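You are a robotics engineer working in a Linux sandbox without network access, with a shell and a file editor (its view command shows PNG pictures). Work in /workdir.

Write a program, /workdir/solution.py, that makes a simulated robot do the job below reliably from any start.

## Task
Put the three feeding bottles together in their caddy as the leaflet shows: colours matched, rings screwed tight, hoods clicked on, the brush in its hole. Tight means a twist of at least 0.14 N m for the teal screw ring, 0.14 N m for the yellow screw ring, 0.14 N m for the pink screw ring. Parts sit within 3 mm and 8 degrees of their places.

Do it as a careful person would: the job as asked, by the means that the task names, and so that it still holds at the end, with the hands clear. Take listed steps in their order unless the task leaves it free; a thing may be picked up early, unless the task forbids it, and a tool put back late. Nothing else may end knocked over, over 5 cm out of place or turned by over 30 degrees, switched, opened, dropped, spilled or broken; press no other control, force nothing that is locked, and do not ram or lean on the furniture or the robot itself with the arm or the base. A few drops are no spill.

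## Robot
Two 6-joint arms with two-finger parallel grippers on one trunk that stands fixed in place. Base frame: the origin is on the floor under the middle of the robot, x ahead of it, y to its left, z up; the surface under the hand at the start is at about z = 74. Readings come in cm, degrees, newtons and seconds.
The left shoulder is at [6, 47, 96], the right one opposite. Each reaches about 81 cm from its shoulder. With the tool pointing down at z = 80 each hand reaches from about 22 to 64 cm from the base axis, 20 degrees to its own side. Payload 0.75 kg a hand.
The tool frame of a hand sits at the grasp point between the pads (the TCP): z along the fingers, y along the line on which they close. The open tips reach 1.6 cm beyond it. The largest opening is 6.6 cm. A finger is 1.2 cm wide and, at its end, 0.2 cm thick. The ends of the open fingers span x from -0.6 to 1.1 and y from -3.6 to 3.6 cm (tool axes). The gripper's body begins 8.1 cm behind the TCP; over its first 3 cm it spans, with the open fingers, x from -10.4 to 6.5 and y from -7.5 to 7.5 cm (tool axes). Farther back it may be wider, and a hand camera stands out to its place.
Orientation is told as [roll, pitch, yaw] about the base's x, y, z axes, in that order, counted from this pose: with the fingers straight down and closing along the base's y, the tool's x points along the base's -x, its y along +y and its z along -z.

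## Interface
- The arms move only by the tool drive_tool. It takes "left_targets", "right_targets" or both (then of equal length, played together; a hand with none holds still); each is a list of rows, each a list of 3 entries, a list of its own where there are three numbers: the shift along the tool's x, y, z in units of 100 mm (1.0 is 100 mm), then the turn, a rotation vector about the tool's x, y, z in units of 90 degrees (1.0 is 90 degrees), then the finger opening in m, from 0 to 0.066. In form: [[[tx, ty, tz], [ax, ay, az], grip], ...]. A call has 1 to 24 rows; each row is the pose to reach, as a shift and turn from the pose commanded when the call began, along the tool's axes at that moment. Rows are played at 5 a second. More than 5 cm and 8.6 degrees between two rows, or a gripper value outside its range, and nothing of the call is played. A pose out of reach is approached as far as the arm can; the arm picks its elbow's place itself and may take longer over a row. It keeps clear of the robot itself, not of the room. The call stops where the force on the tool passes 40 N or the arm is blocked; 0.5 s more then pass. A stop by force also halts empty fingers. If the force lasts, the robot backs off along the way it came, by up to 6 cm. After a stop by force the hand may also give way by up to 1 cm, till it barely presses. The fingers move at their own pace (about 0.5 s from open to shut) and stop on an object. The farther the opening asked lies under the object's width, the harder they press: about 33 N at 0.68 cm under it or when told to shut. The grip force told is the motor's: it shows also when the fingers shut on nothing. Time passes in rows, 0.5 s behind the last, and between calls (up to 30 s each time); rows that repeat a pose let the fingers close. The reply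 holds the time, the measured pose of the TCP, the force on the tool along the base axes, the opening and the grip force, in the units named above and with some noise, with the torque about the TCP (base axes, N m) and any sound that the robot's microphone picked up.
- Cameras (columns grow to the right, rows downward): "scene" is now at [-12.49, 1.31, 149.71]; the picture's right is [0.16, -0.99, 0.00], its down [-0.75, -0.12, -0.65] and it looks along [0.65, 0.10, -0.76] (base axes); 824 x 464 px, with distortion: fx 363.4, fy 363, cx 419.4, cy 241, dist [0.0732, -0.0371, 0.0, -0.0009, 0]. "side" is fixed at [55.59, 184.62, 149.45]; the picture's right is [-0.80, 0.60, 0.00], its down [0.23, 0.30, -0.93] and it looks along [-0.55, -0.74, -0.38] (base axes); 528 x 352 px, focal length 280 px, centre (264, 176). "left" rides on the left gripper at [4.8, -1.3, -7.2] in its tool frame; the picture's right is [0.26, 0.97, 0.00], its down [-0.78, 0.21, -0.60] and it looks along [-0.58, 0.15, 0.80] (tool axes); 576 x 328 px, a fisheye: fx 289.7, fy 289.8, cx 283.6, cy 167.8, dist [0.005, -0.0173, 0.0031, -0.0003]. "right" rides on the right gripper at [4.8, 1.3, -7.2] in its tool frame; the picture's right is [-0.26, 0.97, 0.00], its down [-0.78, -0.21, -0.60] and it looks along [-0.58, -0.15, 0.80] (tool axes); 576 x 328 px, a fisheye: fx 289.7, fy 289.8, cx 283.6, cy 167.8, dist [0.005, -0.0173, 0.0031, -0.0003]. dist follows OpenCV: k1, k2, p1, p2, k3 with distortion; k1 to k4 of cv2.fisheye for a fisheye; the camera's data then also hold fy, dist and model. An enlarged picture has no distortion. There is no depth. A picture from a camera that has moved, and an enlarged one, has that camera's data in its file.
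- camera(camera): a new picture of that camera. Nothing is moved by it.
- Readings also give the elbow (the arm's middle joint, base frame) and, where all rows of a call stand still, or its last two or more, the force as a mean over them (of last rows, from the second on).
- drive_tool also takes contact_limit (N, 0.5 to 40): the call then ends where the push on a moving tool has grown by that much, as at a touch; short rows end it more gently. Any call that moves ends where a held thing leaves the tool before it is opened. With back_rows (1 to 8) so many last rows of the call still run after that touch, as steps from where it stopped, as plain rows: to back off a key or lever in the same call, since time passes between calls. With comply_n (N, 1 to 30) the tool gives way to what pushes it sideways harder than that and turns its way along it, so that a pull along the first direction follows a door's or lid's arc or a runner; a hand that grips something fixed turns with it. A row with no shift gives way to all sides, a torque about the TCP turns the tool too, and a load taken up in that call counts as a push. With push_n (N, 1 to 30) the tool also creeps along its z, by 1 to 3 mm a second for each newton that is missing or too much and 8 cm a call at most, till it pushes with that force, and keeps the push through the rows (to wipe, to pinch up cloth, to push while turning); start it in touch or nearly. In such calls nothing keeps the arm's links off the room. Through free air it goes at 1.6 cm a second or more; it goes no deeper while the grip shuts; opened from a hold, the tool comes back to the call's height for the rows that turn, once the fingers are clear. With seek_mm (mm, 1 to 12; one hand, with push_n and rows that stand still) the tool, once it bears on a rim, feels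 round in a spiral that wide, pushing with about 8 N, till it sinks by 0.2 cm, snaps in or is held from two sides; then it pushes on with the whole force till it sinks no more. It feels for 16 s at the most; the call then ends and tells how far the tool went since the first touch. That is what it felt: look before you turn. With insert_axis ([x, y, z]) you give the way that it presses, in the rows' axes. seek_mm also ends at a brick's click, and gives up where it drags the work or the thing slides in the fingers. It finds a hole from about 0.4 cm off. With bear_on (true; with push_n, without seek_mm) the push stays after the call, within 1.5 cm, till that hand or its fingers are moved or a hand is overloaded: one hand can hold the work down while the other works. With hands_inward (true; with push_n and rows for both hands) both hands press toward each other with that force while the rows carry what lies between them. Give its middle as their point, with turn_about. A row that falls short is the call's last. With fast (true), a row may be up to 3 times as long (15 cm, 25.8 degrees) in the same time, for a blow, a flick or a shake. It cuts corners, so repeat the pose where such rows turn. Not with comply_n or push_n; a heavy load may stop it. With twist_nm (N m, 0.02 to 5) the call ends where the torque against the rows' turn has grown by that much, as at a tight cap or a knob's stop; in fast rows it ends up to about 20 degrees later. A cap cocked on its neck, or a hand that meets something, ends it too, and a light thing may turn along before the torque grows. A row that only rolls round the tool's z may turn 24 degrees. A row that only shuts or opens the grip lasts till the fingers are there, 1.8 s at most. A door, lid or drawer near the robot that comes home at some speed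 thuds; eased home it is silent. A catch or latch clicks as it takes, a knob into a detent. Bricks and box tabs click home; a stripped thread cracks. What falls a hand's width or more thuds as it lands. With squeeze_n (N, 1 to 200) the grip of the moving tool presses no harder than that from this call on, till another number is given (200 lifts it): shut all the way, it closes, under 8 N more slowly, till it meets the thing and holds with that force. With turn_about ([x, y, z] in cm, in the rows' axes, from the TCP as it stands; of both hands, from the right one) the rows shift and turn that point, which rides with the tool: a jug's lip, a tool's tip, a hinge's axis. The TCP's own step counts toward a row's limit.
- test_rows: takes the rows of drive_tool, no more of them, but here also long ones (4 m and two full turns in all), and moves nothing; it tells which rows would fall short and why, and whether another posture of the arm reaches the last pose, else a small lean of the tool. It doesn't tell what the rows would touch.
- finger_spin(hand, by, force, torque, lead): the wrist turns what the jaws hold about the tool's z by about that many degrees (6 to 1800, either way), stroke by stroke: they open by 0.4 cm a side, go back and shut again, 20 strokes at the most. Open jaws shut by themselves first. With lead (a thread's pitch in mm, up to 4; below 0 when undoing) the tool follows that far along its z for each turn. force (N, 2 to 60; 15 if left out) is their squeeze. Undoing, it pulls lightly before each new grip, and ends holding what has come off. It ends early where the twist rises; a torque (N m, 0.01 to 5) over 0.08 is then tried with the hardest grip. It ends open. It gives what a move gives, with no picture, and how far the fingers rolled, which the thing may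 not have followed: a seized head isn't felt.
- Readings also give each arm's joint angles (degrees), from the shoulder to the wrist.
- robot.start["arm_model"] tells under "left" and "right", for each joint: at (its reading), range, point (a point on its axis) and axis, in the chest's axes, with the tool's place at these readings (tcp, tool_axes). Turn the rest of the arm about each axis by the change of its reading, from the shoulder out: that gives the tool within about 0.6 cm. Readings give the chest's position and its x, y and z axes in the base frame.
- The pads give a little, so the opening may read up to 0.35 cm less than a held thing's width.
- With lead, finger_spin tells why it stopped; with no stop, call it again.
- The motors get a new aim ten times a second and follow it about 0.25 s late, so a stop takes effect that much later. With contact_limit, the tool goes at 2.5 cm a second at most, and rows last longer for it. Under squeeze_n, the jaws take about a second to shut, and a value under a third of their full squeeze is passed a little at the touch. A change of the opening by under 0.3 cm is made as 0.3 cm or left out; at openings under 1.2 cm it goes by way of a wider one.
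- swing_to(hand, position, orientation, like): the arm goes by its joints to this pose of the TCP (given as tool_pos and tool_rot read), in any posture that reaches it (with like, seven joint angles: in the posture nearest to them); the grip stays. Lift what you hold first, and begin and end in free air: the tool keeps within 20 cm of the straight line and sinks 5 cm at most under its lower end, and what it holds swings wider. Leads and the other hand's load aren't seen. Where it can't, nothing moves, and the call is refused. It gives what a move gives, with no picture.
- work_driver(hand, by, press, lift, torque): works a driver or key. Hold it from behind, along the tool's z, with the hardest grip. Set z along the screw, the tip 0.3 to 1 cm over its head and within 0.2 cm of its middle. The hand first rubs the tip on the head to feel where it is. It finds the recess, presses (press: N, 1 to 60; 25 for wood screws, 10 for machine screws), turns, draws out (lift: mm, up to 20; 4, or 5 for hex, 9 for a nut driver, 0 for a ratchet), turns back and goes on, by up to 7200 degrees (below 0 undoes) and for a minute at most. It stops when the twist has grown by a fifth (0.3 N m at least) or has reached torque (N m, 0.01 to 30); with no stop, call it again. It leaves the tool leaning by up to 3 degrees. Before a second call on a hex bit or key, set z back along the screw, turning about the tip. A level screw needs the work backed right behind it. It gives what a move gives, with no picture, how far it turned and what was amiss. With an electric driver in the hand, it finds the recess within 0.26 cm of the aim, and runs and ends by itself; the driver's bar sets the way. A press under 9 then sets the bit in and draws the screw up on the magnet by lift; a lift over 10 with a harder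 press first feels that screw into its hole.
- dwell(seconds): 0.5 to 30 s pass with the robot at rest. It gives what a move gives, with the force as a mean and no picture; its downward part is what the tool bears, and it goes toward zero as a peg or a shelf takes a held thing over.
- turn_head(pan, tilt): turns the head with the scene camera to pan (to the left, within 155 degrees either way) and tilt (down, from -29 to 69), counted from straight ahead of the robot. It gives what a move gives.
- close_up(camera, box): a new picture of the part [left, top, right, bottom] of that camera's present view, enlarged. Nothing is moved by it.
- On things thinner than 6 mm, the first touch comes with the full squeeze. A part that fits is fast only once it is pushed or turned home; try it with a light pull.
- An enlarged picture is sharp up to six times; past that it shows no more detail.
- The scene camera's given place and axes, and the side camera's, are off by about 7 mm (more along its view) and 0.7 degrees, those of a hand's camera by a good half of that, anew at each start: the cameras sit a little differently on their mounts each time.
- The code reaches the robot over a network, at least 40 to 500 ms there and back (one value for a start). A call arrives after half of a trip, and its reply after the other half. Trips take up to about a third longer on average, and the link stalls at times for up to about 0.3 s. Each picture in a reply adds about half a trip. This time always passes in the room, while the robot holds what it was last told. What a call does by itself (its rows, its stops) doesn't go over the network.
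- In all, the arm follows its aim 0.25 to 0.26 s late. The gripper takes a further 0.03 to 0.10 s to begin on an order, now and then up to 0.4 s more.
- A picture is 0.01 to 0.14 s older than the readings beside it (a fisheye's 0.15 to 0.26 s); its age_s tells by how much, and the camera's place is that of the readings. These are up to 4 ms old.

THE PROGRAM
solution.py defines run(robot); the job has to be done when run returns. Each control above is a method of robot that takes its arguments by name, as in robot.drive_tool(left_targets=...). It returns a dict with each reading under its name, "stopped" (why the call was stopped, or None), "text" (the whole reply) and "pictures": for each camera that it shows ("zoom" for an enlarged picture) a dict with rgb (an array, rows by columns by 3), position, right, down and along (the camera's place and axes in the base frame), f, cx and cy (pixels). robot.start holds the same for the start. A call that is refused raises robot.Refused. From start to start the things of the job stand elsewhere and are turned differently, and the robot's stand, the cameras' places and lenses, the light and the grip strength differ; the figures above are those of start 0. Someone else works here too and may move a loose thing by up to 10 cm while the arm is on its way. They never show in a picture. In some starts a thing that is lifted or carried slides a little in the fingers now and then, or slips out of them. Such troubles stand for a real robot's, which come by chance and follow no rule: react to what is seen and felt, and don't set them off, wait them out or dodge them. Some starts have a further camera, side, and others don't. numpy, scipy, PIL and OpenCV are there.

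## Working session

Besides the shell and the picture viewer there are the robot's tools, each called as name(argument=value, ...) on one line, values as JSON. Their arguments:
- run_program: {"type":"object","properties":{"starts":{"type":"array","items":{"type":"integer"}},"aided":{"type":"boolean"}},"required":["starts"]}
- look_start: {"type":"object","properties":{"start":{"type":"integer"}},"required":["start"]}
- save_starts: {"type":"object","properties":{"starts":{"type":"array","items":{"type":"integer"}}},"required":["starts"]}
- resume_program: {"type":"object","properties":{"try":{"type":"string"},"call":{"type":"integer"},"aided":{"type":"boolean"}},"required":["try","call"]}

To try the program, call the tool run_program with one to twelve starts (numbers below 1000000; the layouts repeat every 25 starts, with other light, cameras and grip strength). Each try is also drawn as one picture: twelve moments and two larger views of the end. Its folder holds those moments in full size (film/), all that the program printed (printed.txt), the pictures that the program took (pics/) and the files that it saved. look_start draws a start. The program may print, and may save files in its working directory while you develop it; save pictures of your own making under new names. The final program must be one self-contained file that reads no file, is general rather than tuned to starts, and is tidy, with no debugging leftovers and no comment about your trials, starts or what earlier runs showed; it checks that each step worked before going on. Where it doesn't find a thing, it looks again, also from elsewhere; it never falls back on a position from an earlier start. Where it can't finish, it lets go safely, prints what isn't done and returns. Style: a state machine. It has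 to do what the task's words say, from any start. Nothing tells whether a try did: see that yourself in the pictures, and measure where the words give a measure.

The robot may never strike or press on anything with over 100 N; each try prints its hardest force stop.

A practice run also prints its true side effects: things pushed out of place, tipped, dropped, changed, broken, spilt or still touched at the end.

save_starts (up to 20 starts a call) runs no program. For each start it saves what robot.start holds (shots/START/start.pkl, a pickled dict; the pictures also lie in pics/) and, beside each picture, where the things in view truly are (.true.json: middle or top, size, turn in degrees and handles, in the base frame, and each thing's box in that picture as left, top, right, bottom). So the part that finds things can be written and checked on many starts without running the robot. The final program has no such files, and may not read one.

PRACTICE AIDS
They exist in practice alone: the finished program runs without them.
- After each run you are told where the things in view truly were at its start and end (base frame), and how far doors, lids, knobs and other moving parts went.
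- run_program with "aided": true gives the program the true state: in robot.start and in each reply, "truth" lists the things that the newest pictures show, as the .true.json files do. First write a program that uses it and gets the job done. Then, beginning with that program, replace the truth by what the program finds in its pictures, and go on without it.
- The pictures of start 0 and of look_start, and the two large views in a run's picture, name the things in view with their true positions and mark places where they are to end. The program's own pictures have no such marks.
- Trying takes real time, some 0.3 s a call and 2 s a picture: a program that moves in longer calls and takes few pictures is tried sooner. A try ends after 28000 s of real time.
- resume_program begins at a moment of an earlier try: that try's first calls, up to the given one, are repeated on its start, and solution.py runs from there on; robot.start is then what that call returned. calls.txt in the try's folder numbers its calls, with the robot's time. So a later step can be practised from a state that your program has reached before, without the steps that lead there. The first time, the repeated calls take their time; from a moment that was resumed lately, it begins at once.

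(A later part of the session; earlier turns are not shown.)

run_program(starts=[241,242,243,244,245,246,247,248,249,250,251,252])

```text
start 241: the program ran to its end; ended at 2422 s after 1144 calls; force stops 0; side effects: none; picture: runs/042_start241/film.png
truly, at the start (base frame, cm): teal feeding bottle middle [58.3, 44.6, 76.6], turned 177.0 degrees; vent tube middle [41.8, 15.3, 76.3], turned 177.0 degrees; bottle teat middle [31.9, 1.3, 77.0], turned 28.0 degrees; yellow feeding bottle middle [73.8, 33.1, 76.6], turned 94.0 degrees; vent tube middle [42.8, 37.8, 77.7], turned -41.0 degrees; bottle teat middle [38.9, -24.0, 77.0], turned 118.0 degrees; pink feeding bottle middle [34.5, 9.8, 80.4], turned 36.0 degrees; vent tube middle [56.6, 24.2, 76.3], turned -179.0 degrees; bottle teat middle [33.9, 18.9, 77.0], turned 41.0 degrees; teat brush middle [38.5, -13.0, 80.9], turned -90.0 degrees; teal screw ring middle [67.6, -27.2, 75.3], turned -163.0 degrees; teal teat hood middle [38.4, -38.4, 76.7], turned 128.0 degrees; yellow screw ring middle [31.9, -9.8, 76.3], turned 66.0 degrees; yellow teat hood middle [52.3, -33.0, 77.1], turned 135.0 degrees; pink screw ring middle [45.8, -20.4, 76.3], turned 80.0 degrees; pink teat hood middle [65.1, -37.1, 76.6], turned -171.0 degrees
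truly, at the end (base frame, cm): teal feeding bottle middle [53.6, 10.5, 81.1], turned 80.0 degrees; vent tube middle [53.8, 2.0, 84.0], turned -19.0 degrees; bottle teat middle [53.8, 2.1, 88.8], turned -59.0 degrees; yellow feeding bottle middle [53.8, 2.1, 81.1], turned 47.0 degrees; vent tube middle [53.6, 10.5, 84.0], turned 32.0 degrees; bottle teat middle [53.9, -6.5, 88.8], turned -137.0 degrees; pink feeding bottle middle [53.8, -6.5, 81.1], turned -78.0 degrees; vent tube middle [53.9, -6.5, 84.0], turned -32.0 degrees; bottle teat middle [53.6, 10.6, 88.8], turned 180.0 degrees; teat brush middle [53.9, -13.2, 81.6], turned 19.0 degrees; teal screw ring middle [53.6, 10.5, 86.7], turned 175.0 degrees; teal teat hood middle [53.6, 10.5, 89.4], turned -33.0 degrees; yellow screw ring middle [53.8, 2.1, 86.7], turned -4.0 degrees; yellow teat hood middle [53.8, 2.1, 89.4], turned 35.0 degrees; pink screw ring middle [53.8, -6.5, 86.7], turned 156.0 degrees; pink teat hood middle [53.8, -6.5, 89.4], turned -95.0 degrees
Setback: the left arm was stopped: stopped in row 4 (left hand): the held thing left the tool; the commanded pose is now the measured one
Setback: the right arm was stopped: stopped in row 6 (right hand): the held thing left the tool; the commanded pose is now the measured one
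The teal ring has twice borne a twist of 0.20 N m or more.
The yellow ring has twice borne a twist of 0.21 N m or more.
The pink ring has twice borne a twist of 0.21 N m or more.
The three bottles and the brush are in the caddy.

start 242: the program ran to its end; ended at 1945 s after 1115 calls; force stops 0; side effects: none; picture: runs/042_start242/film.png
truly, at the start (base frame, cm): teal feeding bottle middle [42.0, 43.4, 79.4], turned 174.0 degrees; vent tube middle [30.9, 29.0, 77.7], turned 1.0 degrees; bottle teat middle [30.3, 36.7, 76.7], turned 98.0 degrees; yellow feeding bottle middle [60.4, 38.4, 80.4], turned 83.0 degrees; vent tube middle [47.2, 31.5, 76.3], turned -113.0 degrees; bottle teat middle [33.1, -8.8, 77.0], turned 124.0 degrees; pink feeding bottle middle [38.7, 33.6, 80.4], turned 119.0 degrees; vent tube middle [56.1, 29.3, 76.3], turned 176.0 degrees; bottle teat middle [35.3, 0.1, 77.0], turned 20.0 degrees; teat brush middle [38.5, -8.0, 80.9], turned -90.0 degrees; teal screw ring middle [58.7, -28.6, 76.3], turned 129.0 degrees; teal teat hood middle [36.3, -36.8, 76.1], turned -103.0 degrees; yellow screw ring middle [37.0, 15.4, 76.3], turned -34.0 degrees; yellow teat hood middle [50.4, -29.5, 77.1], turned 26.0 degrees; pink screw ring middle [48.0, -18.0, 76.3], turned -90.0 degrees; pink teat hood middle [67.2, -22.6, 76.1], turned -89.0 degrees
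truly, at the end (base frame, cm): teal feeding bottle middle [53.5, 15.3, 81.1], turned 157.0 degrees; vent tube middle [53.6, 15.3, 84.0], turned 21.0 degrees; bottle teat middle [53.6, 15.3, 88.8], turned 110.0 degrees; yellow feeding bottle middle [53.5, 6.9, 81.1], turned -58.0 degrees; vent tube middle [53.5, 6.9, 84.0], turned -89.0 degrees; bottle teat middle [53.7, -1.5, 88.8], turned 104.0 degrees; pink feeding bottle middle [53.6, -1.6, 81.1], turned -169.0 degrees; vent tube middle [53.6, -1.5, 84.0], turned -57.0 degrees; bottle teat middle [53.5, 6.9, 88.8], turned -124.0 degrees; teat brush middle [53.6, -8.2, 81.6], turned 11.0 degrees; teal screw ring middle [53.5, 15.3, 86.7], turned -73.0 degrees; teal teat hood middle [53.5, 15.3, 89.4], turned 97.0 degrees; yellow screw ring middle [53.5, 6.9, 86.7], turned -46.0 degrees; yellow teat hood middle [53.5, 6.9, 89.4], turned 165.0 degrees; pink screw ring middle [53.6, -1.6, 86.7], turned 173.0 degrees; pink teat hood middle [53.6, -1.6, 89.4], turned -68.0 degrees
Setback: the purple vent is not where it was
Setback: the tan teat is not where it was
The teal ring has twice borne a twist of 0.21 N m or more.
The yellow ring has twice borne a twist of 0.21 N m or more.
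The pink ring has twice borne a twist of 0.21 N m or more.
The three bottles and the brush are in the caddy.

start 243: the program ran to its end; ended at 2021 s after 1113 calls; force stops 0; side effects: none; picture: runs/042_start243/film.png
truly, at the start (base frame, cm): teal feeding bottle middle [44.8, 30.8, 79.4], turned -165.0 degrees; vent tube middle [44.0, -2.0, 76.3], turned 167.0 degrees; bottle teat middle [34.5, 0.1, 77.0], turned 126.0 degrees; yellow feeding bottle middle [61.2, 24.1, 80.4], turned 95.0 degrees; vent tube middle [43.8, 12.3, 76.3], turned 180.0 degrees; bottle teat middle [29.7, 7.1, 76.5], turned 44.0 degrees; pink feeding bottle middle [33.6, -9.8, 80.4], turned 91.0 degrees; vent tube middle [62.2, 5.3, 76.1], turned 77.0 degrees; bottle teat middle [30.1, -24.7, 76.6], turned -115.0 degrees; teat brush middle [38.5, -23.0, 80.9], turned -90.0 degrees; teal screw ring middle [62.4, -33.0, 76.3], turned -179.0 degrees; teal teat hood middle [48.3, -51.0, 76.1], turned -71.0 degrees; yellow screw ring middle [34.5, -36.1, 76.3], turned -135.0 degrees; yellow teat hood middle [48.0, -42.0, 77.1], turned -90.0 degrees; pink screw ring middle [40.6, -47.4, 76.1], turned -4.0 degrees; pink teat hood middle [63.6, -47.4, 76.7], turned 24.0 degrees
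truly, at the end (base frame, cm): teal feeding bottle middle [53.6, 0.4, 81.1], turned -106.0 degrees; vent tube middle [53.6, -8.2, 84.0], turned 9.0 degrees; bottle teat middle [53.6, 0.4, 88.8], turned -27.0 degrees; yellow feeding bottle middle [53.6, -8.2, 81.1], turned -149.0 degrees; vent tube middle [53.6, 0.4, 84.0], turned -16.0 degrees; bottle teat middle [53.6, -8.1, 88.8], turned -136.0 degrees; pink feeding bottle middle [53.6, -16.6, 81.1], turned -145.0 degrees; vent tube middle [53.6, -16.6, 84.0], turned 29.0 degrees; bottle teat middle [53.6, -16.6, 88.8], turned 25.0 degrees; teat brush middle [53.5, -23.3, 81.6], turned -154.0 degrees; teal screw ring middle [53.6, 0.4, 86.7], turned 65.0 degrees; teal teat hood middle [53.6, 0.4, 89.4], turned 175.0 degrees; yellow screw ring middle [53.6, -8.2, 86.7], turned 61.0 degrees; yellow teat hood middle [53.6, -8.2, 89.4], turned 142.0 degrees; pink screw ring middle [53.6, -16.6, 86.7], turned -17.0 degrees; pink teat hood middle [53.6, -16.6, 89.4], turned 116.0 degrees
Setback: there is no room for the left hand at the purple vent
Setback: there is no room for the right hand at the yellow bottle
The teal ring has twice borne a twist of 0.21 N m or more.
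The yellow ring has twice borne a twist of 0.21 N m or more.
Setback: the pink ring is not where it was
The pink ring has twice borne a twist of 0.21 N m or more.
The three bottles and the brush are in the caddy.

start 244: the program ran to its end; ended at 1968 s after 1170 calls; force stops 0; side effects: none; picture: runs/042_start244/film.png
truly, at the start (base frame, cm): teal feeding bottle middle [38.7, 49.1, 79.4], turned 71.0 degrees; vent tube middle [35.8, 34.1, 76.3], turned 160.0 degrees; bottle teat middle [38.6, 18.3, 77.0], turned -21.0 degrees; yellow feeding bottle middle [58.5, 41.0, 80.4], turned -90.0 degrees; vent tube middle [49.4, 48.5, 77.7], turned -56.0 degrees; bottle teat middle [30.3, 42.3, 76.6], turned -104.0 degrees; pink feeding bottle middle [49.9, 40.3, 80.4], turned -173.0 degrees; vent tube middle [65.3, 40.0, 77.7], turned -167.0 degrees; bottle teat middle [39.7, 2.4, 77.0], turned 29.0 degrees; teat brush middle [38.5, -3.0, 80.9], turned -90.0 degrees; teal screw ring middle [68.4, -17.2, 75.3], turned -63.0 degrees; teal teat hood middle [38.2, -24.3, 77.1], turned -176.0 degrees; yellow screw ring middle [48.7, -20.9, 76.3], turned 166.0 degrees; yellow teat hood middle [64.2, -29.4, 76.1], turned -17.0 degrees; pink screw ring middle [43.8, -5.0, 76.3], turned 101.0 degrees; pink teat hood middle [63.0, -6.2, 77.1], turned -77.0 degrees
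truly, at the end (base frame, cm): teal feeding bottle middle [53.3, 20.3, 81.1], turned 33.0 degrees; vent tube middle [53.5, 3.6, 84.0], turned -95.0 degrees; bottle teat middle [53.4, 20.3, 88.8], turned -166.0 degrees; yellow feeding bottle middle [53.4, 11.8, 81.1], turned -8.0 degrees; vent tube middle [53.3, 20.3, 84.0], turned -43.0 degrees; bottle teat middle [53.4, 11.9, 88.8], turned -30.0 degrees; pink feeding bottle middle [53.5, 3.5, 81.1], turned -80.0 degrees; vent tube middle [53.4, 11.9, 84.0], turned 104.0 degrees; bottle teat middle [53.5, 3.5, 88.8], turned -93.0 degrees; teat brush middle [53.5, -3.1, 81.6], turned -109.0 degrees; teal screw ring middle [53.3, 20.3, 86.7], turned 137.0 degrees; teal teat hood middle [53.3, 20.3, 89.4], turned -129.0 degrees; yellow screw ring middle [53.4, 11.8, 86.7], turned -6.0 degrees; yellow teat hood middle [53.4, 11.8, 89.4], turned 10.0 degrees; pink screw ring middle [53.5, 3.5, 86.7], turned -55.0 degrees; pink teat hood middle [53.5, 3.5, 89.4], turned -95.0 degrees
Setback: the left arm was stopped: stopped in row 1 (left hand): the held thing left the tool; the commanded pose is now the measured one
The teal ring has twice borne a twist of 0.21 N m or more.
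The yellow ring has twice borne a twist of 0.21 N m or more.
The pink ring has twice borne a twist of 0.21 N m or more.
Setback: there is no room for the right hand at the yellow hood
The three bottles and the brush are in the caddy.

start 245: the program ran to its end; ended at 1990 s after 1132 calls; force stops 0; side effects: none; picture: runs/042_start245/film.png
truly, at the start (base frame, cm): teal feeding bottle middle [61.3, 40.5, 79.4], turned -150.0 degrees; vent tube middle [34.1, 38.7, 77.7], turned 168.0 degrees; bottle teat middle [50.0, 36.9, 76.6], turned -99.0 degrees; yellow feeding bottle middle [72.9, 29.1, 76.6], turned 86.0 degrees; vent tube middle [32.5, 29.9, 75.7], turned -119.0 degrees; bottle teat middle [29.8, -1.6, 76.5], turned -75.0 degrees; pink feeding bottle middle [33.0, 17.2, 80.4], turned 166.0 degrees; vent tube middle [62.7, -2.1, 76.3], turned -170.0 degrees; bottle teat middle [44.7, -20.5, 77.0], turned -92.0 degrees; teat brush middle [38.5, -13.0, 80.9], turned -90.0 degrees; teal screw ring middle [53.2, -23.1, 76.3], turned -54.0 degrees; teal teat hood middle [31.8, -38.4, 76.6], turned -125.0 degrees; yellow screw ring middle [37.5, -20.6, 76.3], turned 96.0 degrees; yellow teat hood middle [37.6, -8.1, 77.1], turned -91.0 degrees; pink screw ring middle [36.8, 5.7, 76.3], turned -121.0 degrees; pink teat hood middle [58.0, -38.2, 76.7], turned -40.0 degrees
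truly, at the end (base frame, cm): teal feeding bottle middle [53.4, 10.3, 81.1], turned 56.0 degrees; vent tube middle [53.4, 10.4, 84.0], turned 167.0 degrees; bottle teat middle [53.5, 10.4, 88.8], turned -1.0 degrees; yellow feeding bottle middle [53.5, 1.8, 81.1], turned 6.0 degrees; vent tube middle [53.5, 1.7, 84.0], turned -111.0 degrees; bottle teat middle [53.5, 1.8, 88.8], turned -113.0 degrees; pink feeding bottle middle [53.6, -6.6, 81.1], turned -16.0 degrees; vent tube middle [53.6, -6.6, 84.0], turned -30.0 degrees; bottle teat middle [53.6, -6.6, 88.8], turned -51.0 degrees; teat brush middle [53.4, -13.3, 81.6], turned 128.0 degrees; teal screw ring middle [53.4, 10.3, 86.7], turned -50.0 degrees; teal teat hood middle [53.4, 10.3, 89.4], turned 83.0 degrees; yellow screw ring middle [53.5, 1.8, 86.7], turned -172.0 degrees; yellow teat hood middle [53.5, 1.8, 89.4], turned -90.0 degrees; pink screw ring middle [53.6, -6.6, 86.7], turned 66.0 degrees; pink teat hood middle [53.6, -6.6, 89.4], turned 99.0 degrees
Setback: the purple vent is not where it was
The teal ring has twice borne a twist of 0.21 N m or more.
The yellow ring has twice borne a twist of 0.21 N m or more.
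The pink ring has twice borne a twist of 0.19 N m or more.
The three bottles and the brush are in the caddy.

start 246: the program ran to its end; ended at 2176 s after 1188 calls; force stops 0; side effects: none; picture: runs/042_start246/film.png
truly, at the start (base frame, cm): teal feeding bottle middle [45.1, 33.5, 80.4], turned -173.0 degrees; vent tube middle [46.3, 44.7, 77.7], turned -42.0 degrees; bottle teat middle [42.4, 20.6, 77.0], turned 1.0 degrees; yellow feeding bottle middle [57.7, 48.7, 76.6], turned -177.0 degrees; vent tube middle [42.3, 11.2, 76.3], turned 93.0 degrees; bottle teat middle [30.4, 8.3, 76.7], turned -78.0 degrees; pink feeding bottle middle [35.0, 38.6, 80.4], turned -112.0 degrees; vent tube middle [65.8, 30.4, 77.7], turned -152.0 degrees; bottle teat middle [33.3, 25.5, 77.0], turned 99.0 degrees; teat brush middle [38.5, -8.0, 80.9], turned -90.0 degrees; teal screw ring middle [62.4, -9.6, 76.3], turned -114.0 degrees; teal teat hood middle [59.7, -35.9, 76.1], turned 61.0 degrees; yellow screw ring middle [49.0, -34.2, 75.3], turned 176.0 degrees; yellow teat hood middle [29.5, -27.7, 76.6], turned 37.0 degrees; pink screw ring middle [50.5, -16.7, 76.3], turned -94.0 degrees; pink teat hood middle [65.3, -22.2, 76.9], turned -119.0 degrees
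truly, at the end (base frame, cm): teal feeding bottle middle [53.6, 15.2, 81.1], turned -147.0 degrees; vent tube middle [53.6, 15.2, 84.0], turned 10.0 degrees; bottle teat middle [53.5, 15.2, 88.8], turned -149.0 degrees; yellow feeding bottle middle [53.4, 6.8, 81.1], turned -13.0 degrees; vent tube middle [53.4, 6.8, 84.0], turned -171.0 degrees; bottle teat middle [53.5, -1.6, 88.8], turned -37.0 degrees; pink feeding bottle middle [53.4, -1.6, 81.1], turned -36.0 degrees; vent tube middle [53.4, -1.6, 84.0], turned 81.0 degrees; bottle teat middle [53.4, 6.8, 88.8], turned 25.0 degrees; teat brush middle [53.4, -8.3, 81.6], turned 11.0 degrees; teal screw ring middle [53.6, 15.2, 86.7], turned 112.0 degrees; teal teat hood middle [53.6, 15.2, 89.4], turned 120.0 degrees; yellow screw ring middle [53.4, 6.8, 86.7], turned 116.0 degrees; yellow teat hood middle [53.4, 6.8, 89.4], turned -73.0 degrees; pink screw ring middle [53.4, -1.6, 86.7], turned -51.0 degrees; pink teat hood middle [53.4, -1.6, 89.4], turned -99.0 degrees
Setback: there is no room for the left hand at the yellow bottle
Setback: the left arm was stopped: stopped in row 7 (left hand): the held thing left the tool; the commanded pose is now the measured one
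The teal ring has twice borne a twist of 0.21 N m or more.
The yellow ring has twice borne a twist of 0.21 N m or more.
Setback: the pink ring is not where it was
Setback: the pink ring sits askew in the hand
The pink ring has twice borne a twist of 0.21 N m or more.
The three bottles and the brush are in the caddy.

start 247: the program ran to its end; ended at 2420 s after 1207 calls; force stops 1, the hardest at 40 N; side effects: none; picture: runs/042_start247/film.png
truly, at the start (base frame, cm): teal feeding bottle middle [48.9, 28.8, 80.4], turned -10.0 degrees; vent tube middle [31.0, 6.9, 77.7], turned 33.0 degrees; bottle teat middle [38.5, 7.5, 77.0], turned -90.0 degrees; yellow feeding bottle middle [73.1, 26.4, 76.6], turned -86.0 degrees; vent tube middle [38.8, 15.6, 76.3], turned -67.0 degrees; bottle teat middle [40.3, 23.0, 77.0], turned 179.0 degrees; pink feeding bottle middle [36.8, 34.0, 79.4], turned 99.0 degrees; vent tube middle [61.6, -5.6, 76.3], turned -4.0 degrees; bottle teat middle [51.1, 18.8, 77.0], turned 63.0 degrees; teat brush middle [38.5, -18.0, 80.9], turned -90.0 degrees; teal screw ring middle [66.8, -39.7, 75.9], turned 24.0 degrees; teal teat hood middle [33.6, -33.5, 77.1], turned -83.0 degrees; yellow screw ring middle [42.3, -46.6, 75.3], turned -10.0 degrees; yellow teat hood middle [52.4, -37.2, 77.1], turned -177.0 degrees; pink screw ring middle [43.9, -29.6, 76.3], turned -7.0 degrees; pink teat hood middle [62.8, -23.9, 77.1], turned -13.0 degrees
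truly, at the end (base frame, cm): teal feeding bottle middle [53.6, 5.3, 81.1], turned 52.0 degrees; vent tube middle [53.6, 5.3, 84.0], turned -92.0 degrees; bottle teat middle [53.6, 5.2, 88.8], turned 137.0 degrees; yellow feeding bottle middle [53.6, -3.1, 81.1], turned -56.0 degrees; vent tube middle [53.6, -3.1, 84.0], turned 56.0 degrees; bottle teat middle [53.6, -11.6, 88.8], turned 32.0 degrees; pink feeding bottle middle [53.6, -11.6, 81.1], turned 19.0 degrees; vent tube middle [53.6, -11.6, 84.0], turned -134.0 degrees; bottle teat middle [53.6, -3.1, 88.8], turned 95.0 degrees; teat brush middle [53.6, -18.2, 81.6], turned 55.0 degrees; teal screw ring middle [53.6, 5.3, 86.7], turned -64.0 degrees; teal teat hood middle [53.6, 5.3, 89.4], turned 125.0 degrees; yellow screw ring middle [53.6, -3.1, 86.7], turned -115.0 degrees; yellow teat hood middle [53.6, -3.1, 89.4], turned -148.0 degrees; pink screw ring middle [53.6, -11.6, 86.7], turned 1.0 degrees; pink teat hood middle [53.6, -11.6, 89.4], turned 2.0 degrees
Setback: the left arm was stopped: stopped in row 1 (left hand): the held thing left the tool; the commanded pose is now the measured one
Setback: the left arm was stopped: stopped in row 5 (left hand): the held thing left the tool; the commanded pose is now the measured one
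Setback: the left arm was stopped: stopped in row 4 (left hand): the force on the tool passed its limit at 40 N (the readings are from after the stop); the commanded pose is now the measured one
The teal ring has twice borne a twist of 0.21 N m or more.
The yellow ring has twice borne a twist of 0.21 N m or more.
The pink ring has twice borne a twist of 0.18 N m or more.
Setback: the teal hood is not where it was
The three bottles and the brush are in the caddy.

start 248: the program ran to its end; ended at 2436 s after 1215 calls; force stops 0; side effects: none; picture: runs/042_start248/film.png
truly, at the start (base frame, cm): teal feeding bottle middle [53.0, 41.0, 80.4], turned -90.0 degrees; vent tube middle [36.4, 33.9, 75.8], turned 157.0 degrees; bottle teat middle [43.6, 41.3, 77.0], turned -24.0 degrees; yellow feeding bottle middle [66.8, 45.4, 80.4], turned -162.0 degrees; vent tube middle [37.9, 45.8, 75.3], turned 43.0 degrees; bottle teat middle [35.3, 23.8, 76.7], turned -5.0 degrees; pink feeding bottle middle [57.4, 49.9, 79.4], turned -23.0 degrees; vent tube middle [63.6, 35.8, 76.3], turned 71.0 degrees; bottle teat middle [47.4, 5.0, 77.0], turned -122.0 degrees; teat brush middle [43.5, -3.0, 80.9], turned -90.0 degrees; teal screw ring middle [66.1, -11.5, 76.3], turned -33.0 degrees; teal teat hood middle [54.5, -23.4, 77.1], turned 143.0 degrees; yellow screw ring middle [46.3, -31.2, 75.3], turned -69.0 degrees; yellow teat hood middle [42.9, -12.0, 77.1], turned -82.0 degrees; pink screw ring middle [51.2, -11.0, 76.3], turned -67.0 degrees; pink teat hood middle [68.5, -23.2, 77.1], turned 63.0 degrees
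truly, at the end (base frame, cm): teal feeding bottle middle [58.6, 20.3, 81.1], turned 99.0 degrees; vent tube middle [58.5, 11.7, 84.0], turned 148.0 degrees; bottle teat middle [58.5, 20.2, 88.8], turned 126.0 degrees; yellow feeding bottle middle [58.5, 11.8, 81.1], turned -50.0 degrees; vent tube middle [58.5, 20.3, 84.0], turned -148.0 degrees; bottle teat middle [58.5, 11.8, 88.8], turned -100.0 degrees; pink feeding bottle middle [58.6, 3.4, 81.1], turned 92.0 degrees; vent tube middle [58.5, 3.4, 84.0], turned -140.0 degrees; bottle teat middle [58.6, 3.4, 88.8], turned 108.0 degrees; teat brush middle [58.5, -3.2, 81.6], turned -98.0 degrees; teal screw ring middle [58.6, 20.3, 86.7], turned -38.0 degrees; teal teat hood middle [58.6, 20.3, 89.4], turned -145.0 degrees; yellow screw ring middle [58.5, 11.8, 86.7], turned -103.0 degrees; yellow teat hood middle [58.5, 11.8, 89.4], turned -27.0 degrees; pink screw ring middle [58.6, 3.4, 86.7], turned -150.0 degrees; pink teat hood middle [58.6, 3.4, 89.4], turned 45.0 degrees
Setback: the pink bottle is not where it was
The teal ring has twice borne a twist of 0.21 N m or more.
The yellow ring has twice borne a twist of 0.21 N m or more.
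The pink ring has twice borne a twist of 0.21 N m or more.
The three bottles and the brush are in the caddy.

start 249: the program ran to its end; ended at 2002 s after 1090 calls; force stops 0; side effects: none; picture: runs/042_start249/film.png
truly, at the start (base frame, cm): teal feeding bottle middle [44.9, 32.8, 80.4], turned 12.0 degrees; vent tube middle [40.6, 40.0, 77.7], turned 91.0 degrees; bottle teat middle [31.9, 15.0, 77.0], turned -140.0 degrees; yellow feeding bottle middle [63.2, 5.9, 80.4], turned 4.0 degrees; vent tube middle [40.7, -6.0, 76.3], turned 136.0 degrees; bottle teat middle [32.9, -6.7, 77.0], turned -74.0 degrees; pink feeding bottle middle [31.8, 26.5, 80.4], turned -133.0 degrees; vent tube middle [65.5, 28.3, 77.7], turned -115.0 degrees; bottle teat middle [29.6, 1.3, 76.5], turned -33.0 degrees; teat brush middle [38.5, -13.0, 80.9], turned -90.0 degrees; teal screw ring middle [58.5, -23.0, 76.3], turned -90.0 degrees; teal teat hood middle [48.9, -21.3, 77.1], turned -126.0 degrees; yellow screw ring middle [43.5, -13.5, 76.3], turned 178.0 degrees; yellow teat hood middle [37.6, -40.3, 76.1], turned 59.0 degrees; pink screw ring middle [50.1, -41.8, 75.3], turned 13.0 degrees; pink teat hood middle [53.4, -33.7, 77.1], turned 120.0 degrees
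truly, at the end (base frame, cm): teal feeding bottle middle [53.6, 10.4, 81.1], turned 143.0 degrees; vent tube middle [53.6, 1.9, 84.0], turned -26.0 degrees; bottle teat middle [53.5, 10.5, 88.8], turned 10.0 degrees; yellow feeding bottle middle [53.6, 1.9, 81.1], turned -139.0 degrees; vent tube middle [53.6, -6.6, 84.0], turned -134.0 degrees; bottle teat middle [53.6, -6.6, 88.8], turned -120.0 degrees; pink feeding bottle middle [53.6, -6.6, 81.1], turned -148.0 degrees; vent tube middle [53.5, 10.5, 84.0], turned 172.0 degrees; bottle teat middle [53.6, 1.9, 88.8], turned -22.0 degrees; teat brush middle [53.5, -13.2, 81.6], turned 125.0 degrees; teal screw ring middle [53.6, 10.4, 86.7], turned -96.0 degrees; teal teat hood middle [53.6, 10.4, 89.4], turned -123.0 degrees; yellow screw ring middle [53.6, 1.9, 86.7], turned -56.0 degrees; yellow teat hood middle [53.6, 1.9, 89.4], turned -122.0 degrees; pink screw ring middle [53.6, -6.6, 86.7], turned 96.0 degrees; pink teat hood middle [53.6, -6.6, 89.4], turned -4.0 degrees
Setback: the purple vent is not where it was
The teal ring has twice borne a twist of 0.21 N m or more.
The yellow ring has twice borne a twist of 0.21 N m or more.
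The pink ring has twice borne a twist of 0.21 N m or more.
The three bottles and the brush are in the caddy.

start 250: the program ran to its end; ended at 2219 s after 1068 calls; force stops 0; side effects: none; picture: runs/042_start250/film.png
truly, at the start (base frame, cm): teal feeding bottle middle [40.5, 35.3, 80.4], turned 12.0 degrees; vent tube middle [32.0, 26.1, 76.3], turned -54.0 degrees; bottle teat middle [27.5, 2.9, 77.0], turned 100.0 degrees; yellow feeding bottle middle [57.8, 29.1, 80.4], turned -167.0 degrees; vent tube middle [56.0, 38.3, 77.7], turned -57.0 degrees; bottle teat middle [33.8, 34.8, 77.0], turned -97.0 degrees; pink feeding bottle middle [46.3, 20.1, 80.4], turned 60.0 degrees; vent tube middle [59.6, 9.0, 75.7], turned 51.0 degrees; bottle teat middle [39.0, -1.7, 77.0], turned 107.0 degrees; teat brush middle [33.5, -13.0, 80.9], turned -90.0 degrees; teal screw ring middle [49.7, -21.0, 76.3], turned 115.0 degrees; teal teat hood middle [42.5, -31.8, 77.1], turned -55.0 degrees; yellow screw ring middle [28.1, -20.2, 76.3], turned 105.0 degrees; yellow teat hood middle [49.4, -41.9, 76.1], turned 116.0 degrees; pink screw ring middle [39.6, -23.1, 76.3], turned -112.0 degrees; pink teat hood middle [56.7, -32.9, 77.1], turned 59.0 degrees
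truly, at the end (base frame, cm): teal feeding bottle middle [48.6, 10.3, 81.1], turned 84.0 degrees; vent tube middle [48.6, 10.3, 84.0], turned -54.0 degrees; bottle teat middle [48.6, 2.0, 88.8], turned -176.0 degrees; yellow feeding bottle middle [48.6, 2.0, 81.1], turned 79.0 degrees; vent tube middle [48.6, 2.0, 84.0], turned -169.0 degrees; bottle teat middle [48.6, 10.3, 88.8], turned -17.0 degrees; pink feeding bottle middle [48.5, -6.6, 81.1], turned 179.0 degrees; vent tube middle [48.5, -6.5, 84.0], turned 112.0 degrees; bottle teat middle [48.5, -6.6, 88.8], turned -129.0 degrees; teat brush middle [48.5, -13.3, 81.6], turned 63.0 degrees; teal screw ring middle [48.6, 10.3, 86.7], turned 16.0 degrees; teal teat hood middle [48.6, 10.3, 89.4], turned -66.0 degrees; yellow screw ring middle [48.6, 2.0, 86.7], turned -52.0 degrees; yellow teat hood middle [48.6, 2.0, 89.4], turned 4.0 degrees; pink screw ring middle [48.5, -6.6, 86.7], turned -89.0 degrees; pink teat hood middle [48.5, -6.6, 89.4], turned 84.0 degrees
The teal ring has twice borne a twist of 0.21 N m or more.
The yellow ring has twice borne a twist of 0.21 N m or more.
The pink ring has twice borne a twist of 0.21 N m or more.
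Setback: the teal hood is not where it was
The three bottles and the brush are in the caddy.

start 251: the program ran to its end; ended at 2245 s after 1240 calls; force stops 1, the hardest at 40 N; side effects: none; picture: runs/042_start251/film.png
truly, at the start (base frame, cm): teal feeding bottle middle [49.6, 29.4, 80.4], turned -151.0 degrees; vent tube middle [43.7, 36.8, 76.3], turned 117.0 degrees; bottle teat middle [38.4, 1.1, 77.0], turned -165.0 degrees; yellow feeding bottle middle [61.2, 39.9, 80.4], turned -54.0 degrees; vent tube middle [35.8, 35.6, 75.8], turned 118.0 degrees; bottle teat middle [50.0, -3.5, 77.0], turned 94.0 degrees; pink feeding bottle middle [45.4, 45.4, 79.4], turned -90.0 degrees; vent tube middle [67.9, 24.7, 76.3], turned -24.0 degrees; bottle teat middle [45.6, 6.1, 77.0], turned -73.0 degrees; teat brush middle [43.5, -8.0, 80.9], turned -90.0 degrees; teal screw ring middle [61.9, -15.9, 76.3], turned 113.0 degrees; teal teat hood middle [45.6, -33.4, 76.7], turned 94.0 degrees; yellow screw ring middle [37.9, -8.6, 76.3], turned 165.0 degrees; yellow teat hood middle [43.2, -17.5, 77.1], turned 68.0 degrees; pink screw ring middle [35.5, 9.4, 76.1], turned -36.0 degrees; pink teat hood middle [62.1, -30.6, 77.1], turned 88.0 degrees
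truly, at the end (base frame, cm): teal feeding bottle middle [58.5, 15.3, 81.1], turned -21.0 degrees; vent tube middle [58.6, 6.8, 84.0], turned -33.0 degrees; bottle teat middle [58.4, -1.7, 88.8], turned -152.0 degrees; yellow feeding bottle middle [58.5, 6.8, 81.1], turned 174.0 degrees; vent tube middle [58.4, -1.8, 84.0], turned -49.0 degrees; bottle teat middle [58.5, 6.8, 88.8], turned 25.0 degrees; pink feeding bottle middle [58.4, -1.7, 81.1], turned -11.0 degrees; vent tube middle [58.5, 15.3, 84.0], turned -135.0 degrees; bottle teat middle [58.4, 15.3, 88.8], turned -161.0 degrees; teat brush middle [58.4, -8.2, 81.6], turned -4.0 degrees; teal screw ring middle [58.5, 15.3, 86.7], turned -51.0 degrees; teal teat hood middle [58.5, 15.3, 89.4], turned -111.0 degrees; yellow screw ring middle [58.5, 6.8, 86.7], turned 80.0 degrees; yellow teat hood middle [58.5, 6.8, 89.4], turned 120.0 degrees; pink screw ring middle [58.4, -1.7, 86.7], turned 178.0 degrees; pink teat hood middle [58.4, -1.7, 89.4], turned -165.0 degrees
Setback: the left arm was stopped: stopped in row 4 (left hand): the held thing left the tool; the commanded pose is now the measured one
Setback: the right arm was stopped: stopped in row 1 (right hand): the held thing left the tool; the commanded pose is now the measured one
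Setback: the teal ring is not where it was
Setback: there is no room for the left hand at the teal ring
The teal ring has twice borne a twist of 0.21 N m or more.
The yellow ring has twice borne a twist of 0.21 N m or more.
Setback: the right arm was stopped: stopped in row 4 (right hand): the force on the tool passed its limit at 40 N (the readings are from after the stop); the commanded pose is now the measured one
The pink ring has twice borne a twist of 0.21 N m or more.
The three bottles and the brush are in the caddy.

start 252: the program ran to its end; ended at 2005 s after 1153 calls; force stops 0; side effects: none; picture: runs/042_start252/film.png
truly, at the start (base frame, cm): teal feeding bottle middle [35.8, 30.7, 79.4], turned 28.0 degrees; vent tube middle [45.0, -7.9, 76.3], turned -10.0 degrees; bottle teat middle [37.3, 6.0, 77.0], turned 168.0 degrees; yellow feeding bottle middle [72.7, 24.9, 76.6], turned 88.0 degrees; vent tube middle [43.8, 28.9, 77.7], turned -53.0 degrees; bottle teat middle [29.9, -13.2, 76.5], turned -106.0 degrees; pink feeding bottle middle [35.0, 21.8, 80.4], turned -7.0 degrees; vent tube middle [61.4, -10.2, 76.3], turned -176.0 degrees; bottle teat middle [36.6, -5.9, 77.0], turned 62.0 degrees; teat brush middle [38.5, -23.0, 80.9], turned -90.0 degrees; teal screw ring middle [57.1, -34.2, 76.3], turned -166.0 degrees; teal teat hood middle [43.7, -26.2, 77.1], turned 91.0 degrees; yellow screw ring middle [30.9, -24.4, 76.2], turned 87.0 degrees; yellow teat hood middle [36.8, -39.4, 77.1], turned -64.0 degrees; pink screw ring middle [50.4, -42.8, 76.3], turned -66.0 degrees; pink teat hood middle [59.4, -45.0, 77.1], turned 8.0 degrees
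truly, at the end (base frame, cm): teal feeding bottle middle [53.6, 0.5, 81.1], turned -58.0 degrees; vent tube middle [53.7, -8.0, 84.0], turned -72.0 degrees; bottle teat middle [53.6, 0.5, 88.8], turned -69.0 degrees; yellow feeding bottle middle [53.6, -8.0, 81.1], turned -12.0 degrees; vent tube middle [53.6, 0.5, 84.0], turned -81.0 degrees; bottle teat middle [53.6, -16.5, 88.8], turned 31.0 degrees; pink feeding bottle middle [53.6, -16.5, 81.1], turned -18.0 degrees; vent tube middle [53.7, -16.6, 84.0], turned 81.0 degrees; bottle teat middle [53.6, -8.0, 88.8], turned -59.0 degrees; teat brush middle [53.7, -23.2, 81.6], turned 154.0 degrees; teal screw ring middle [53.6, 0.5, 86.7], turned -81.0 degrees; teal teat hood middle [53.6, 0.5, 89.4], turned 54.0 degrees; yellow screw ring middle [53.6, -8.0, 86.7], turned -153.0 degrees; yellow teat hood middle [53.6, -8.0, 89.4], turned 106.0 degrees; pink screw ring middle [53.6, -16.5, 86.7], turned 103.0 degrees; pink teat hood middle [53.6, -16.5, 89.4], turned 36.0 degrees
Setback: the right arm was stopped: stopped in row 1 (right hand): the held thing left the tool; the commanded pose is now the measured one
The teal ring has twice borne a twist of 0.21 N m or more.
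The yellow ring has twice borne a twist of 0.21 N m or more.
The pink ring has twice borne a twist of 0.21 N m or more.
The three bottles and the brush are in the caddy.
```

```bash
cd /workdir/tmp; export OMP_NUM_THREADS=1 OPENBLAS_NUM_THREADS=1; python3 - <<'E'
import cv2,numpy as np,glob,re
ims=[]
for s in range(241,253):
    fs=sorted(glob.glob(f'/workdir/runs/042_start{s}/pics/*_zoom.png'),key=lambda f:int(re.findall(r'(\d+)_zoom',f)[0]))
    im=cv2.imread(fs[-1])[::-1,::-1];S=400;k=S/max(im.shape[:2]);im=cv2.resize(im,None,fx=k,fy=k,interpolation=cv2.INTER_AREA)
    o=np.zeros((330,S,3),np.uint8);h=min(330,im.shape[0]);o[:h,:im.shape[1]]=im[:h]
    cv2.putText(o,str(s),(5,20),0,.7,(0,0,255),2);ims.append(o)
cv2.imwrite('a.png',np.vstack([np.hstack(ims[i:i+4]) for i in range(0,12,4)]))
for s in (247,251):
    ns=sorted(int(re.findall(r'(\d+)_zoom',f)[0]) for f in glob.glob(f'/workdir/runs/042_start{s}/pics/*_zoom.png'))
    print(s,[(ns[i-1],ns[i],ns[i+1],ns[i+2],ns[i+3]) for i in range(1,len(ns)-3) if ns[i]-ns[i-1]>25])
E
cd ..; for s in 247 251; do grep swing_to runs/042_start$s/calls.txt | tr '\n' ';'; echo; done
echo slips; grep -l "left the tool" runs/04[12]_start*/printed.txt | wc -l; grep -c "left the tool" runs/04[12]_start*/printed.txt | grep -v ":0"; echo other; grep "Setback" runs/04[12]_start*/printed.txt | grep -v "left the tool" | cut -c1-130; grep -h "borne" runs/04[12]_start*/printed.txt | awk '{print $10}' | sort | uniq -c; cmp solution.py runs/042_start252/solution.py && cmp solution.py runs/041_start229/solution.py && echo same
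```

```text
247 [(699, 785, 789, 794, 814), (853, 946, 949, 953, 956), (980, 1066, 1069, 1073, 1078)]
251 [(686, 763, 767, 770, 773), (807, 927, 933, 936, 939), (968, 1080, 1085, 1089, 1092)]
1 1.9 s swing_to;2 4.0 s swing_to;445 909.5 s swing_to;480 966.3 s swing_to;518 1047.5 s swing_to;550 1110.6 s swing_to;719 1442.5 s swing_to;747 1505.2 s swing_to;870 1736.0 s swing_to;877 1746.9 s swing_to;
1 1.5 s swing_to;2 3.5 s swing_to;337 657.3 s swing_to;399 768.8 s swing_to;487 916.4 s swing_to;833 1540.5 s swing_to;842 1553.2 s swing_to;996 1805.8 s swing_to;1003 1816.6 s swing_to;1009 1825.2 s swing_to;1034 1873.3 s swing_to;1043 1884.7 s swing_to;
slips
10
runs/041_start230/printed.txt:3
runs/041_start232/printed.txt:1
runs/041_start239/printed.txt:1
runs/041_start240/printed.txt:2
runs/042_start241/printed.txt:2
runs/042_start244/printed.txt:1
runs/042_start246/printed.txt:1
runs/042_start247/printed.txt:2
runs/042_start251/printed.txt:2
runs/042_start252/printed.txt:1
other
runs/041_start229/printed.txt:Setback: the pink hood is not where it was
runs/041_start230/printed.txt:Setback: the purple vent does not sit in its place
runs/041_start230/printed.txt:Setback: the purple vent sits askew in the hand
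runs/041_start230/printed.txt:Setback: the tan teat is not in the hand
runs/041_start230/printed.txt:Setback: the orange brush is not where it was
runs/041_start232/printed.txt:Setback: the yellow ring does not go into its place
runs/041_start233/printed.txt:Setback: the yellow hood is not where it was
runs/041_start235/printed.txt:Setback: the teal hood is not where it was
runs/041_start238/printed.txt:Setback: the fingers missed the purple vent
runs/041_start238/printed.txt:Setback: the tan teat is not in the hand
runs/041_start238/printed.txt:Setback: the tan teat does not sit in its place
runs/041_start238/printed.txt:Setback: the left arm was stopped: stopped in row 1 (left hand): the force on the tool passed its li
runs/041_start238/printed.txt:Setback: there is no room for the right hand at the yellow ring
runs/042_start242/printed.txt:Setback: the purple vent is not where it was
runs/042_start242/printed.txt:Setback: the tan teat is not where it was
runs/042_start243/printed.txt:Setback: there is no room for the left hand at the purple vent
runs/042_start243/printed.txt:Setback: there is no room for the right hand at the yellow bottle
runs/042_start243/printed.txt:Setback: the pink ring is not where it was
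runs/042_start244/printed.txt:Setback: there is no room for the right hand at the yellow hood
runs/042_start245/printed.txt:Setback: the purple vent is not where it was
runs/042_start246/printed.txt:Setback: there is no room for the left hand at the yellow bottle
runs/042_start246/printed.txt:Setback: the pink ring is not where it was
runs/042_start246/printed.txt:Setback: the pink ring sits askew in the hand
runs/042_start247/printed.txt:Setback: the left arm was stopped: stopped in row 4 (left hand): the force on the tool passed its li
runs/042_start247/printed.txt:Setback: the teal hood is not where it was
runs/042_start248/printed.txt:Setback: the pink bottle is not where it was
runs/042_start249/printed.txt:Setback: the purple vent is not where it was
runs/042_start250/printed.txt:Setback: the teal hood is not where it was
runs/042_start251/printed.txt:Setback: the teal ring is not where it was
runs/042_start251/printed.txt:Setback: there is no room for the left hand at the teal ring
runs/042_start251/printed.txt:Setback: the right arm was stopped: stopped in row 4 (right hand): the force on the tool passed its 
      1 0.16
      2 0.17
      1 0.18
      2 0.19
      5 0.20
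     61 0.21
same
```

View /workdir/tmp/a.png

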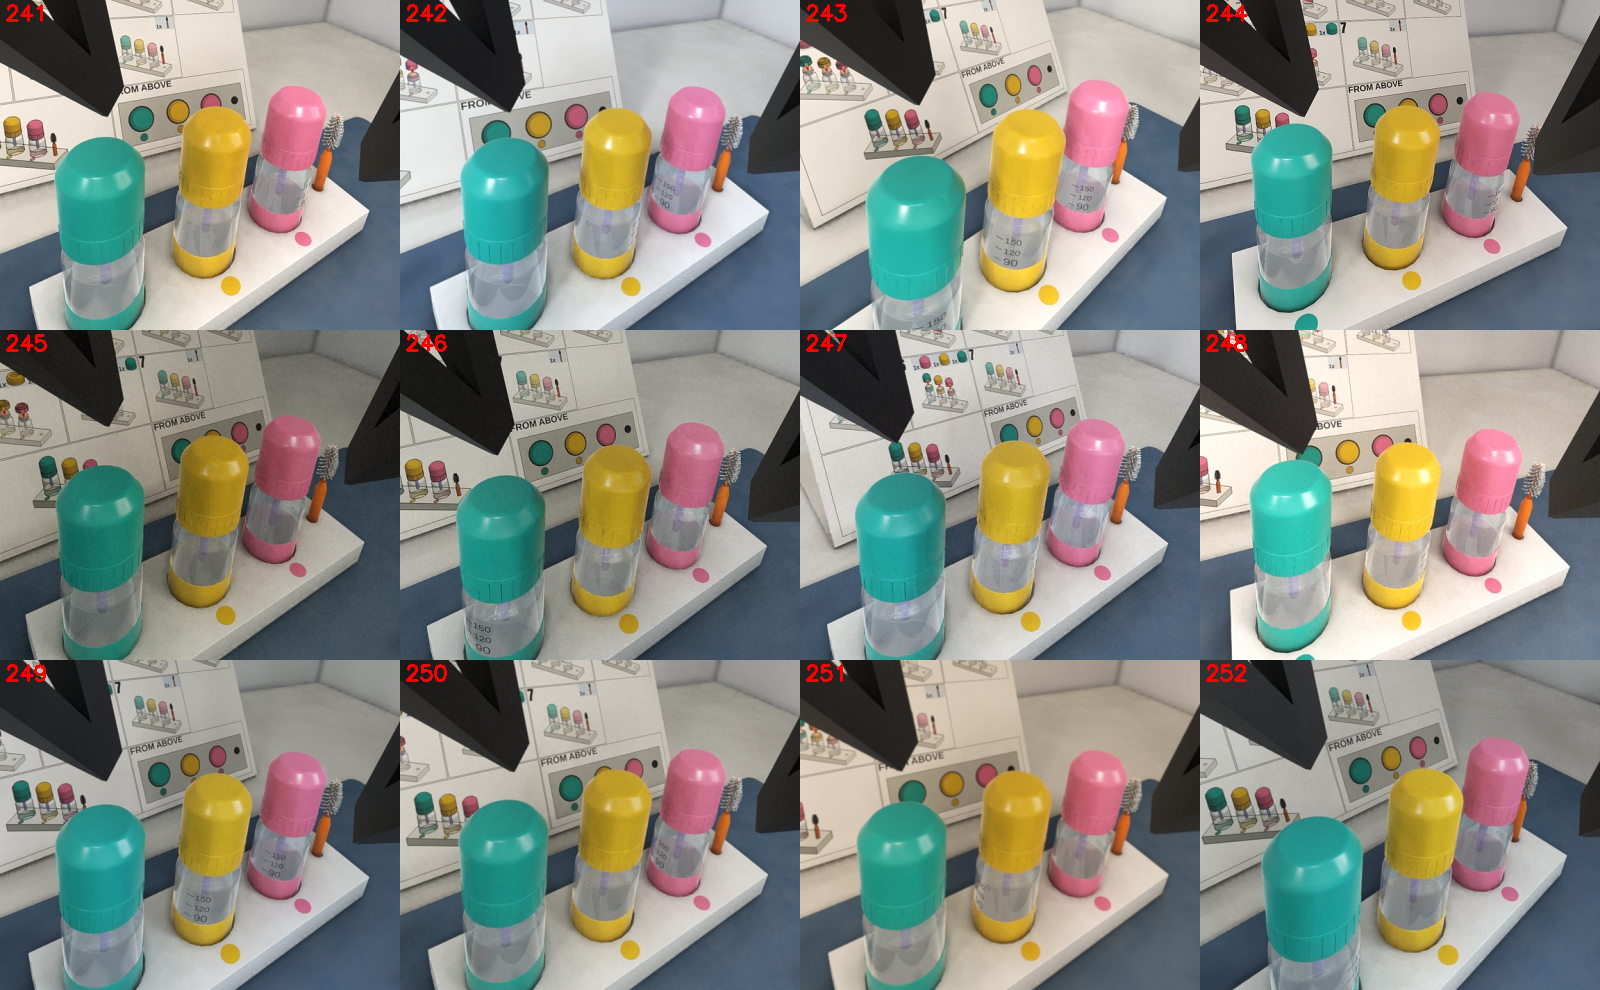

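```bash
cd /workdir/tmp; export OMP_NUM_THREADS=1 OPENBLAS_NUM_THREADS=1; python3 - <<'E'
import cv2,numpy as np
def tile(s,n):
    im=cv2.imread(f'/workdir/runs/042_start{s}/pics/{n:03d}_zoom.png')[::-1,::-1];S=320;k=S/max(im.shape[:2]);im=cv2.resize(im,None,fx=k,fy=k,interpolation=cv2.INTER_AREA)
    o=np.zeros((300,S,3),np.uint8);h=min(300,im.shape[0]);o[:h,:im.shape[1]]=im[:h]
    cv2.putText(o,f'{s}:{n}',(5,20),0,.7,(0,0,255),2);return o
cv2.imwrite('a.png',np.vstack([np.hstack([tile(247,n) for n in (699,785,789,794,814)]),np.hstack([tile(251,n) for n in (968,1080,1085,1089,1092)])]))
E
cd ..; cmp solution.py tmp/final_041.py && echo "solution.py is the tested file"
```

```text
solution.py is the tested file
```

View /workdir/tmp/a.png

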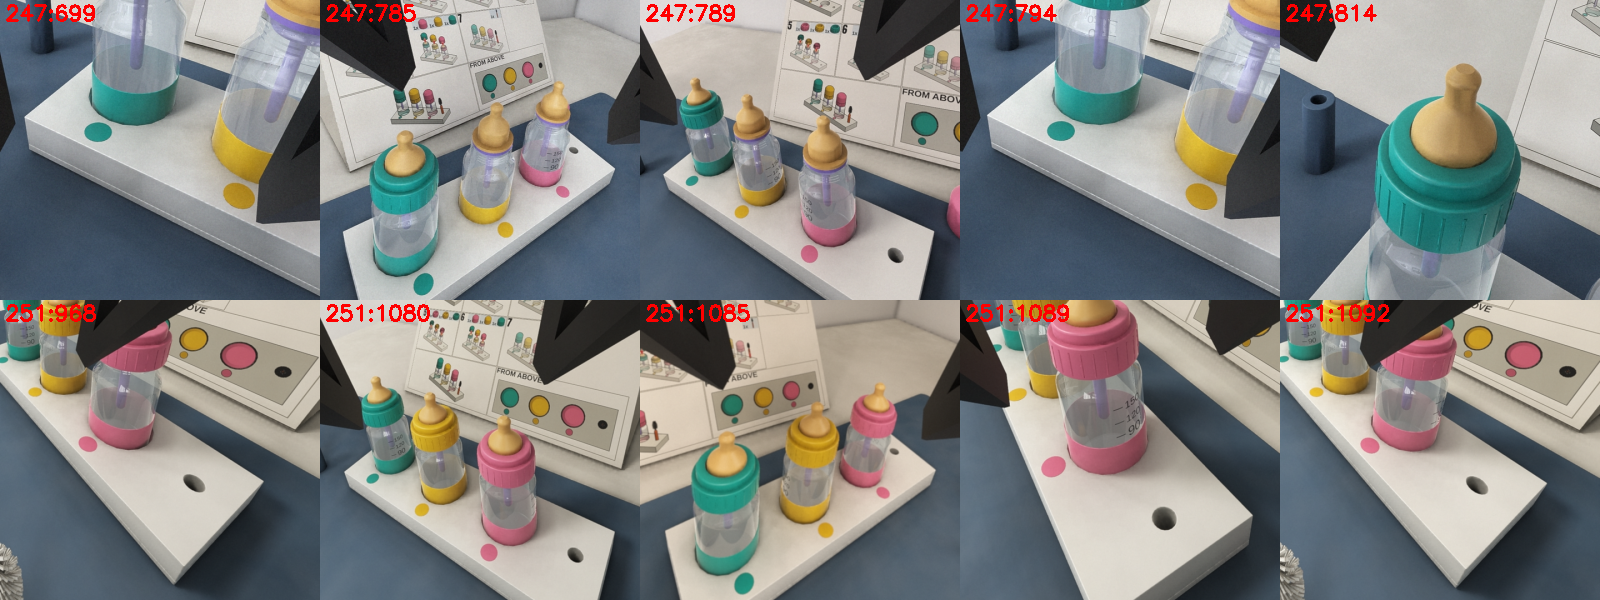

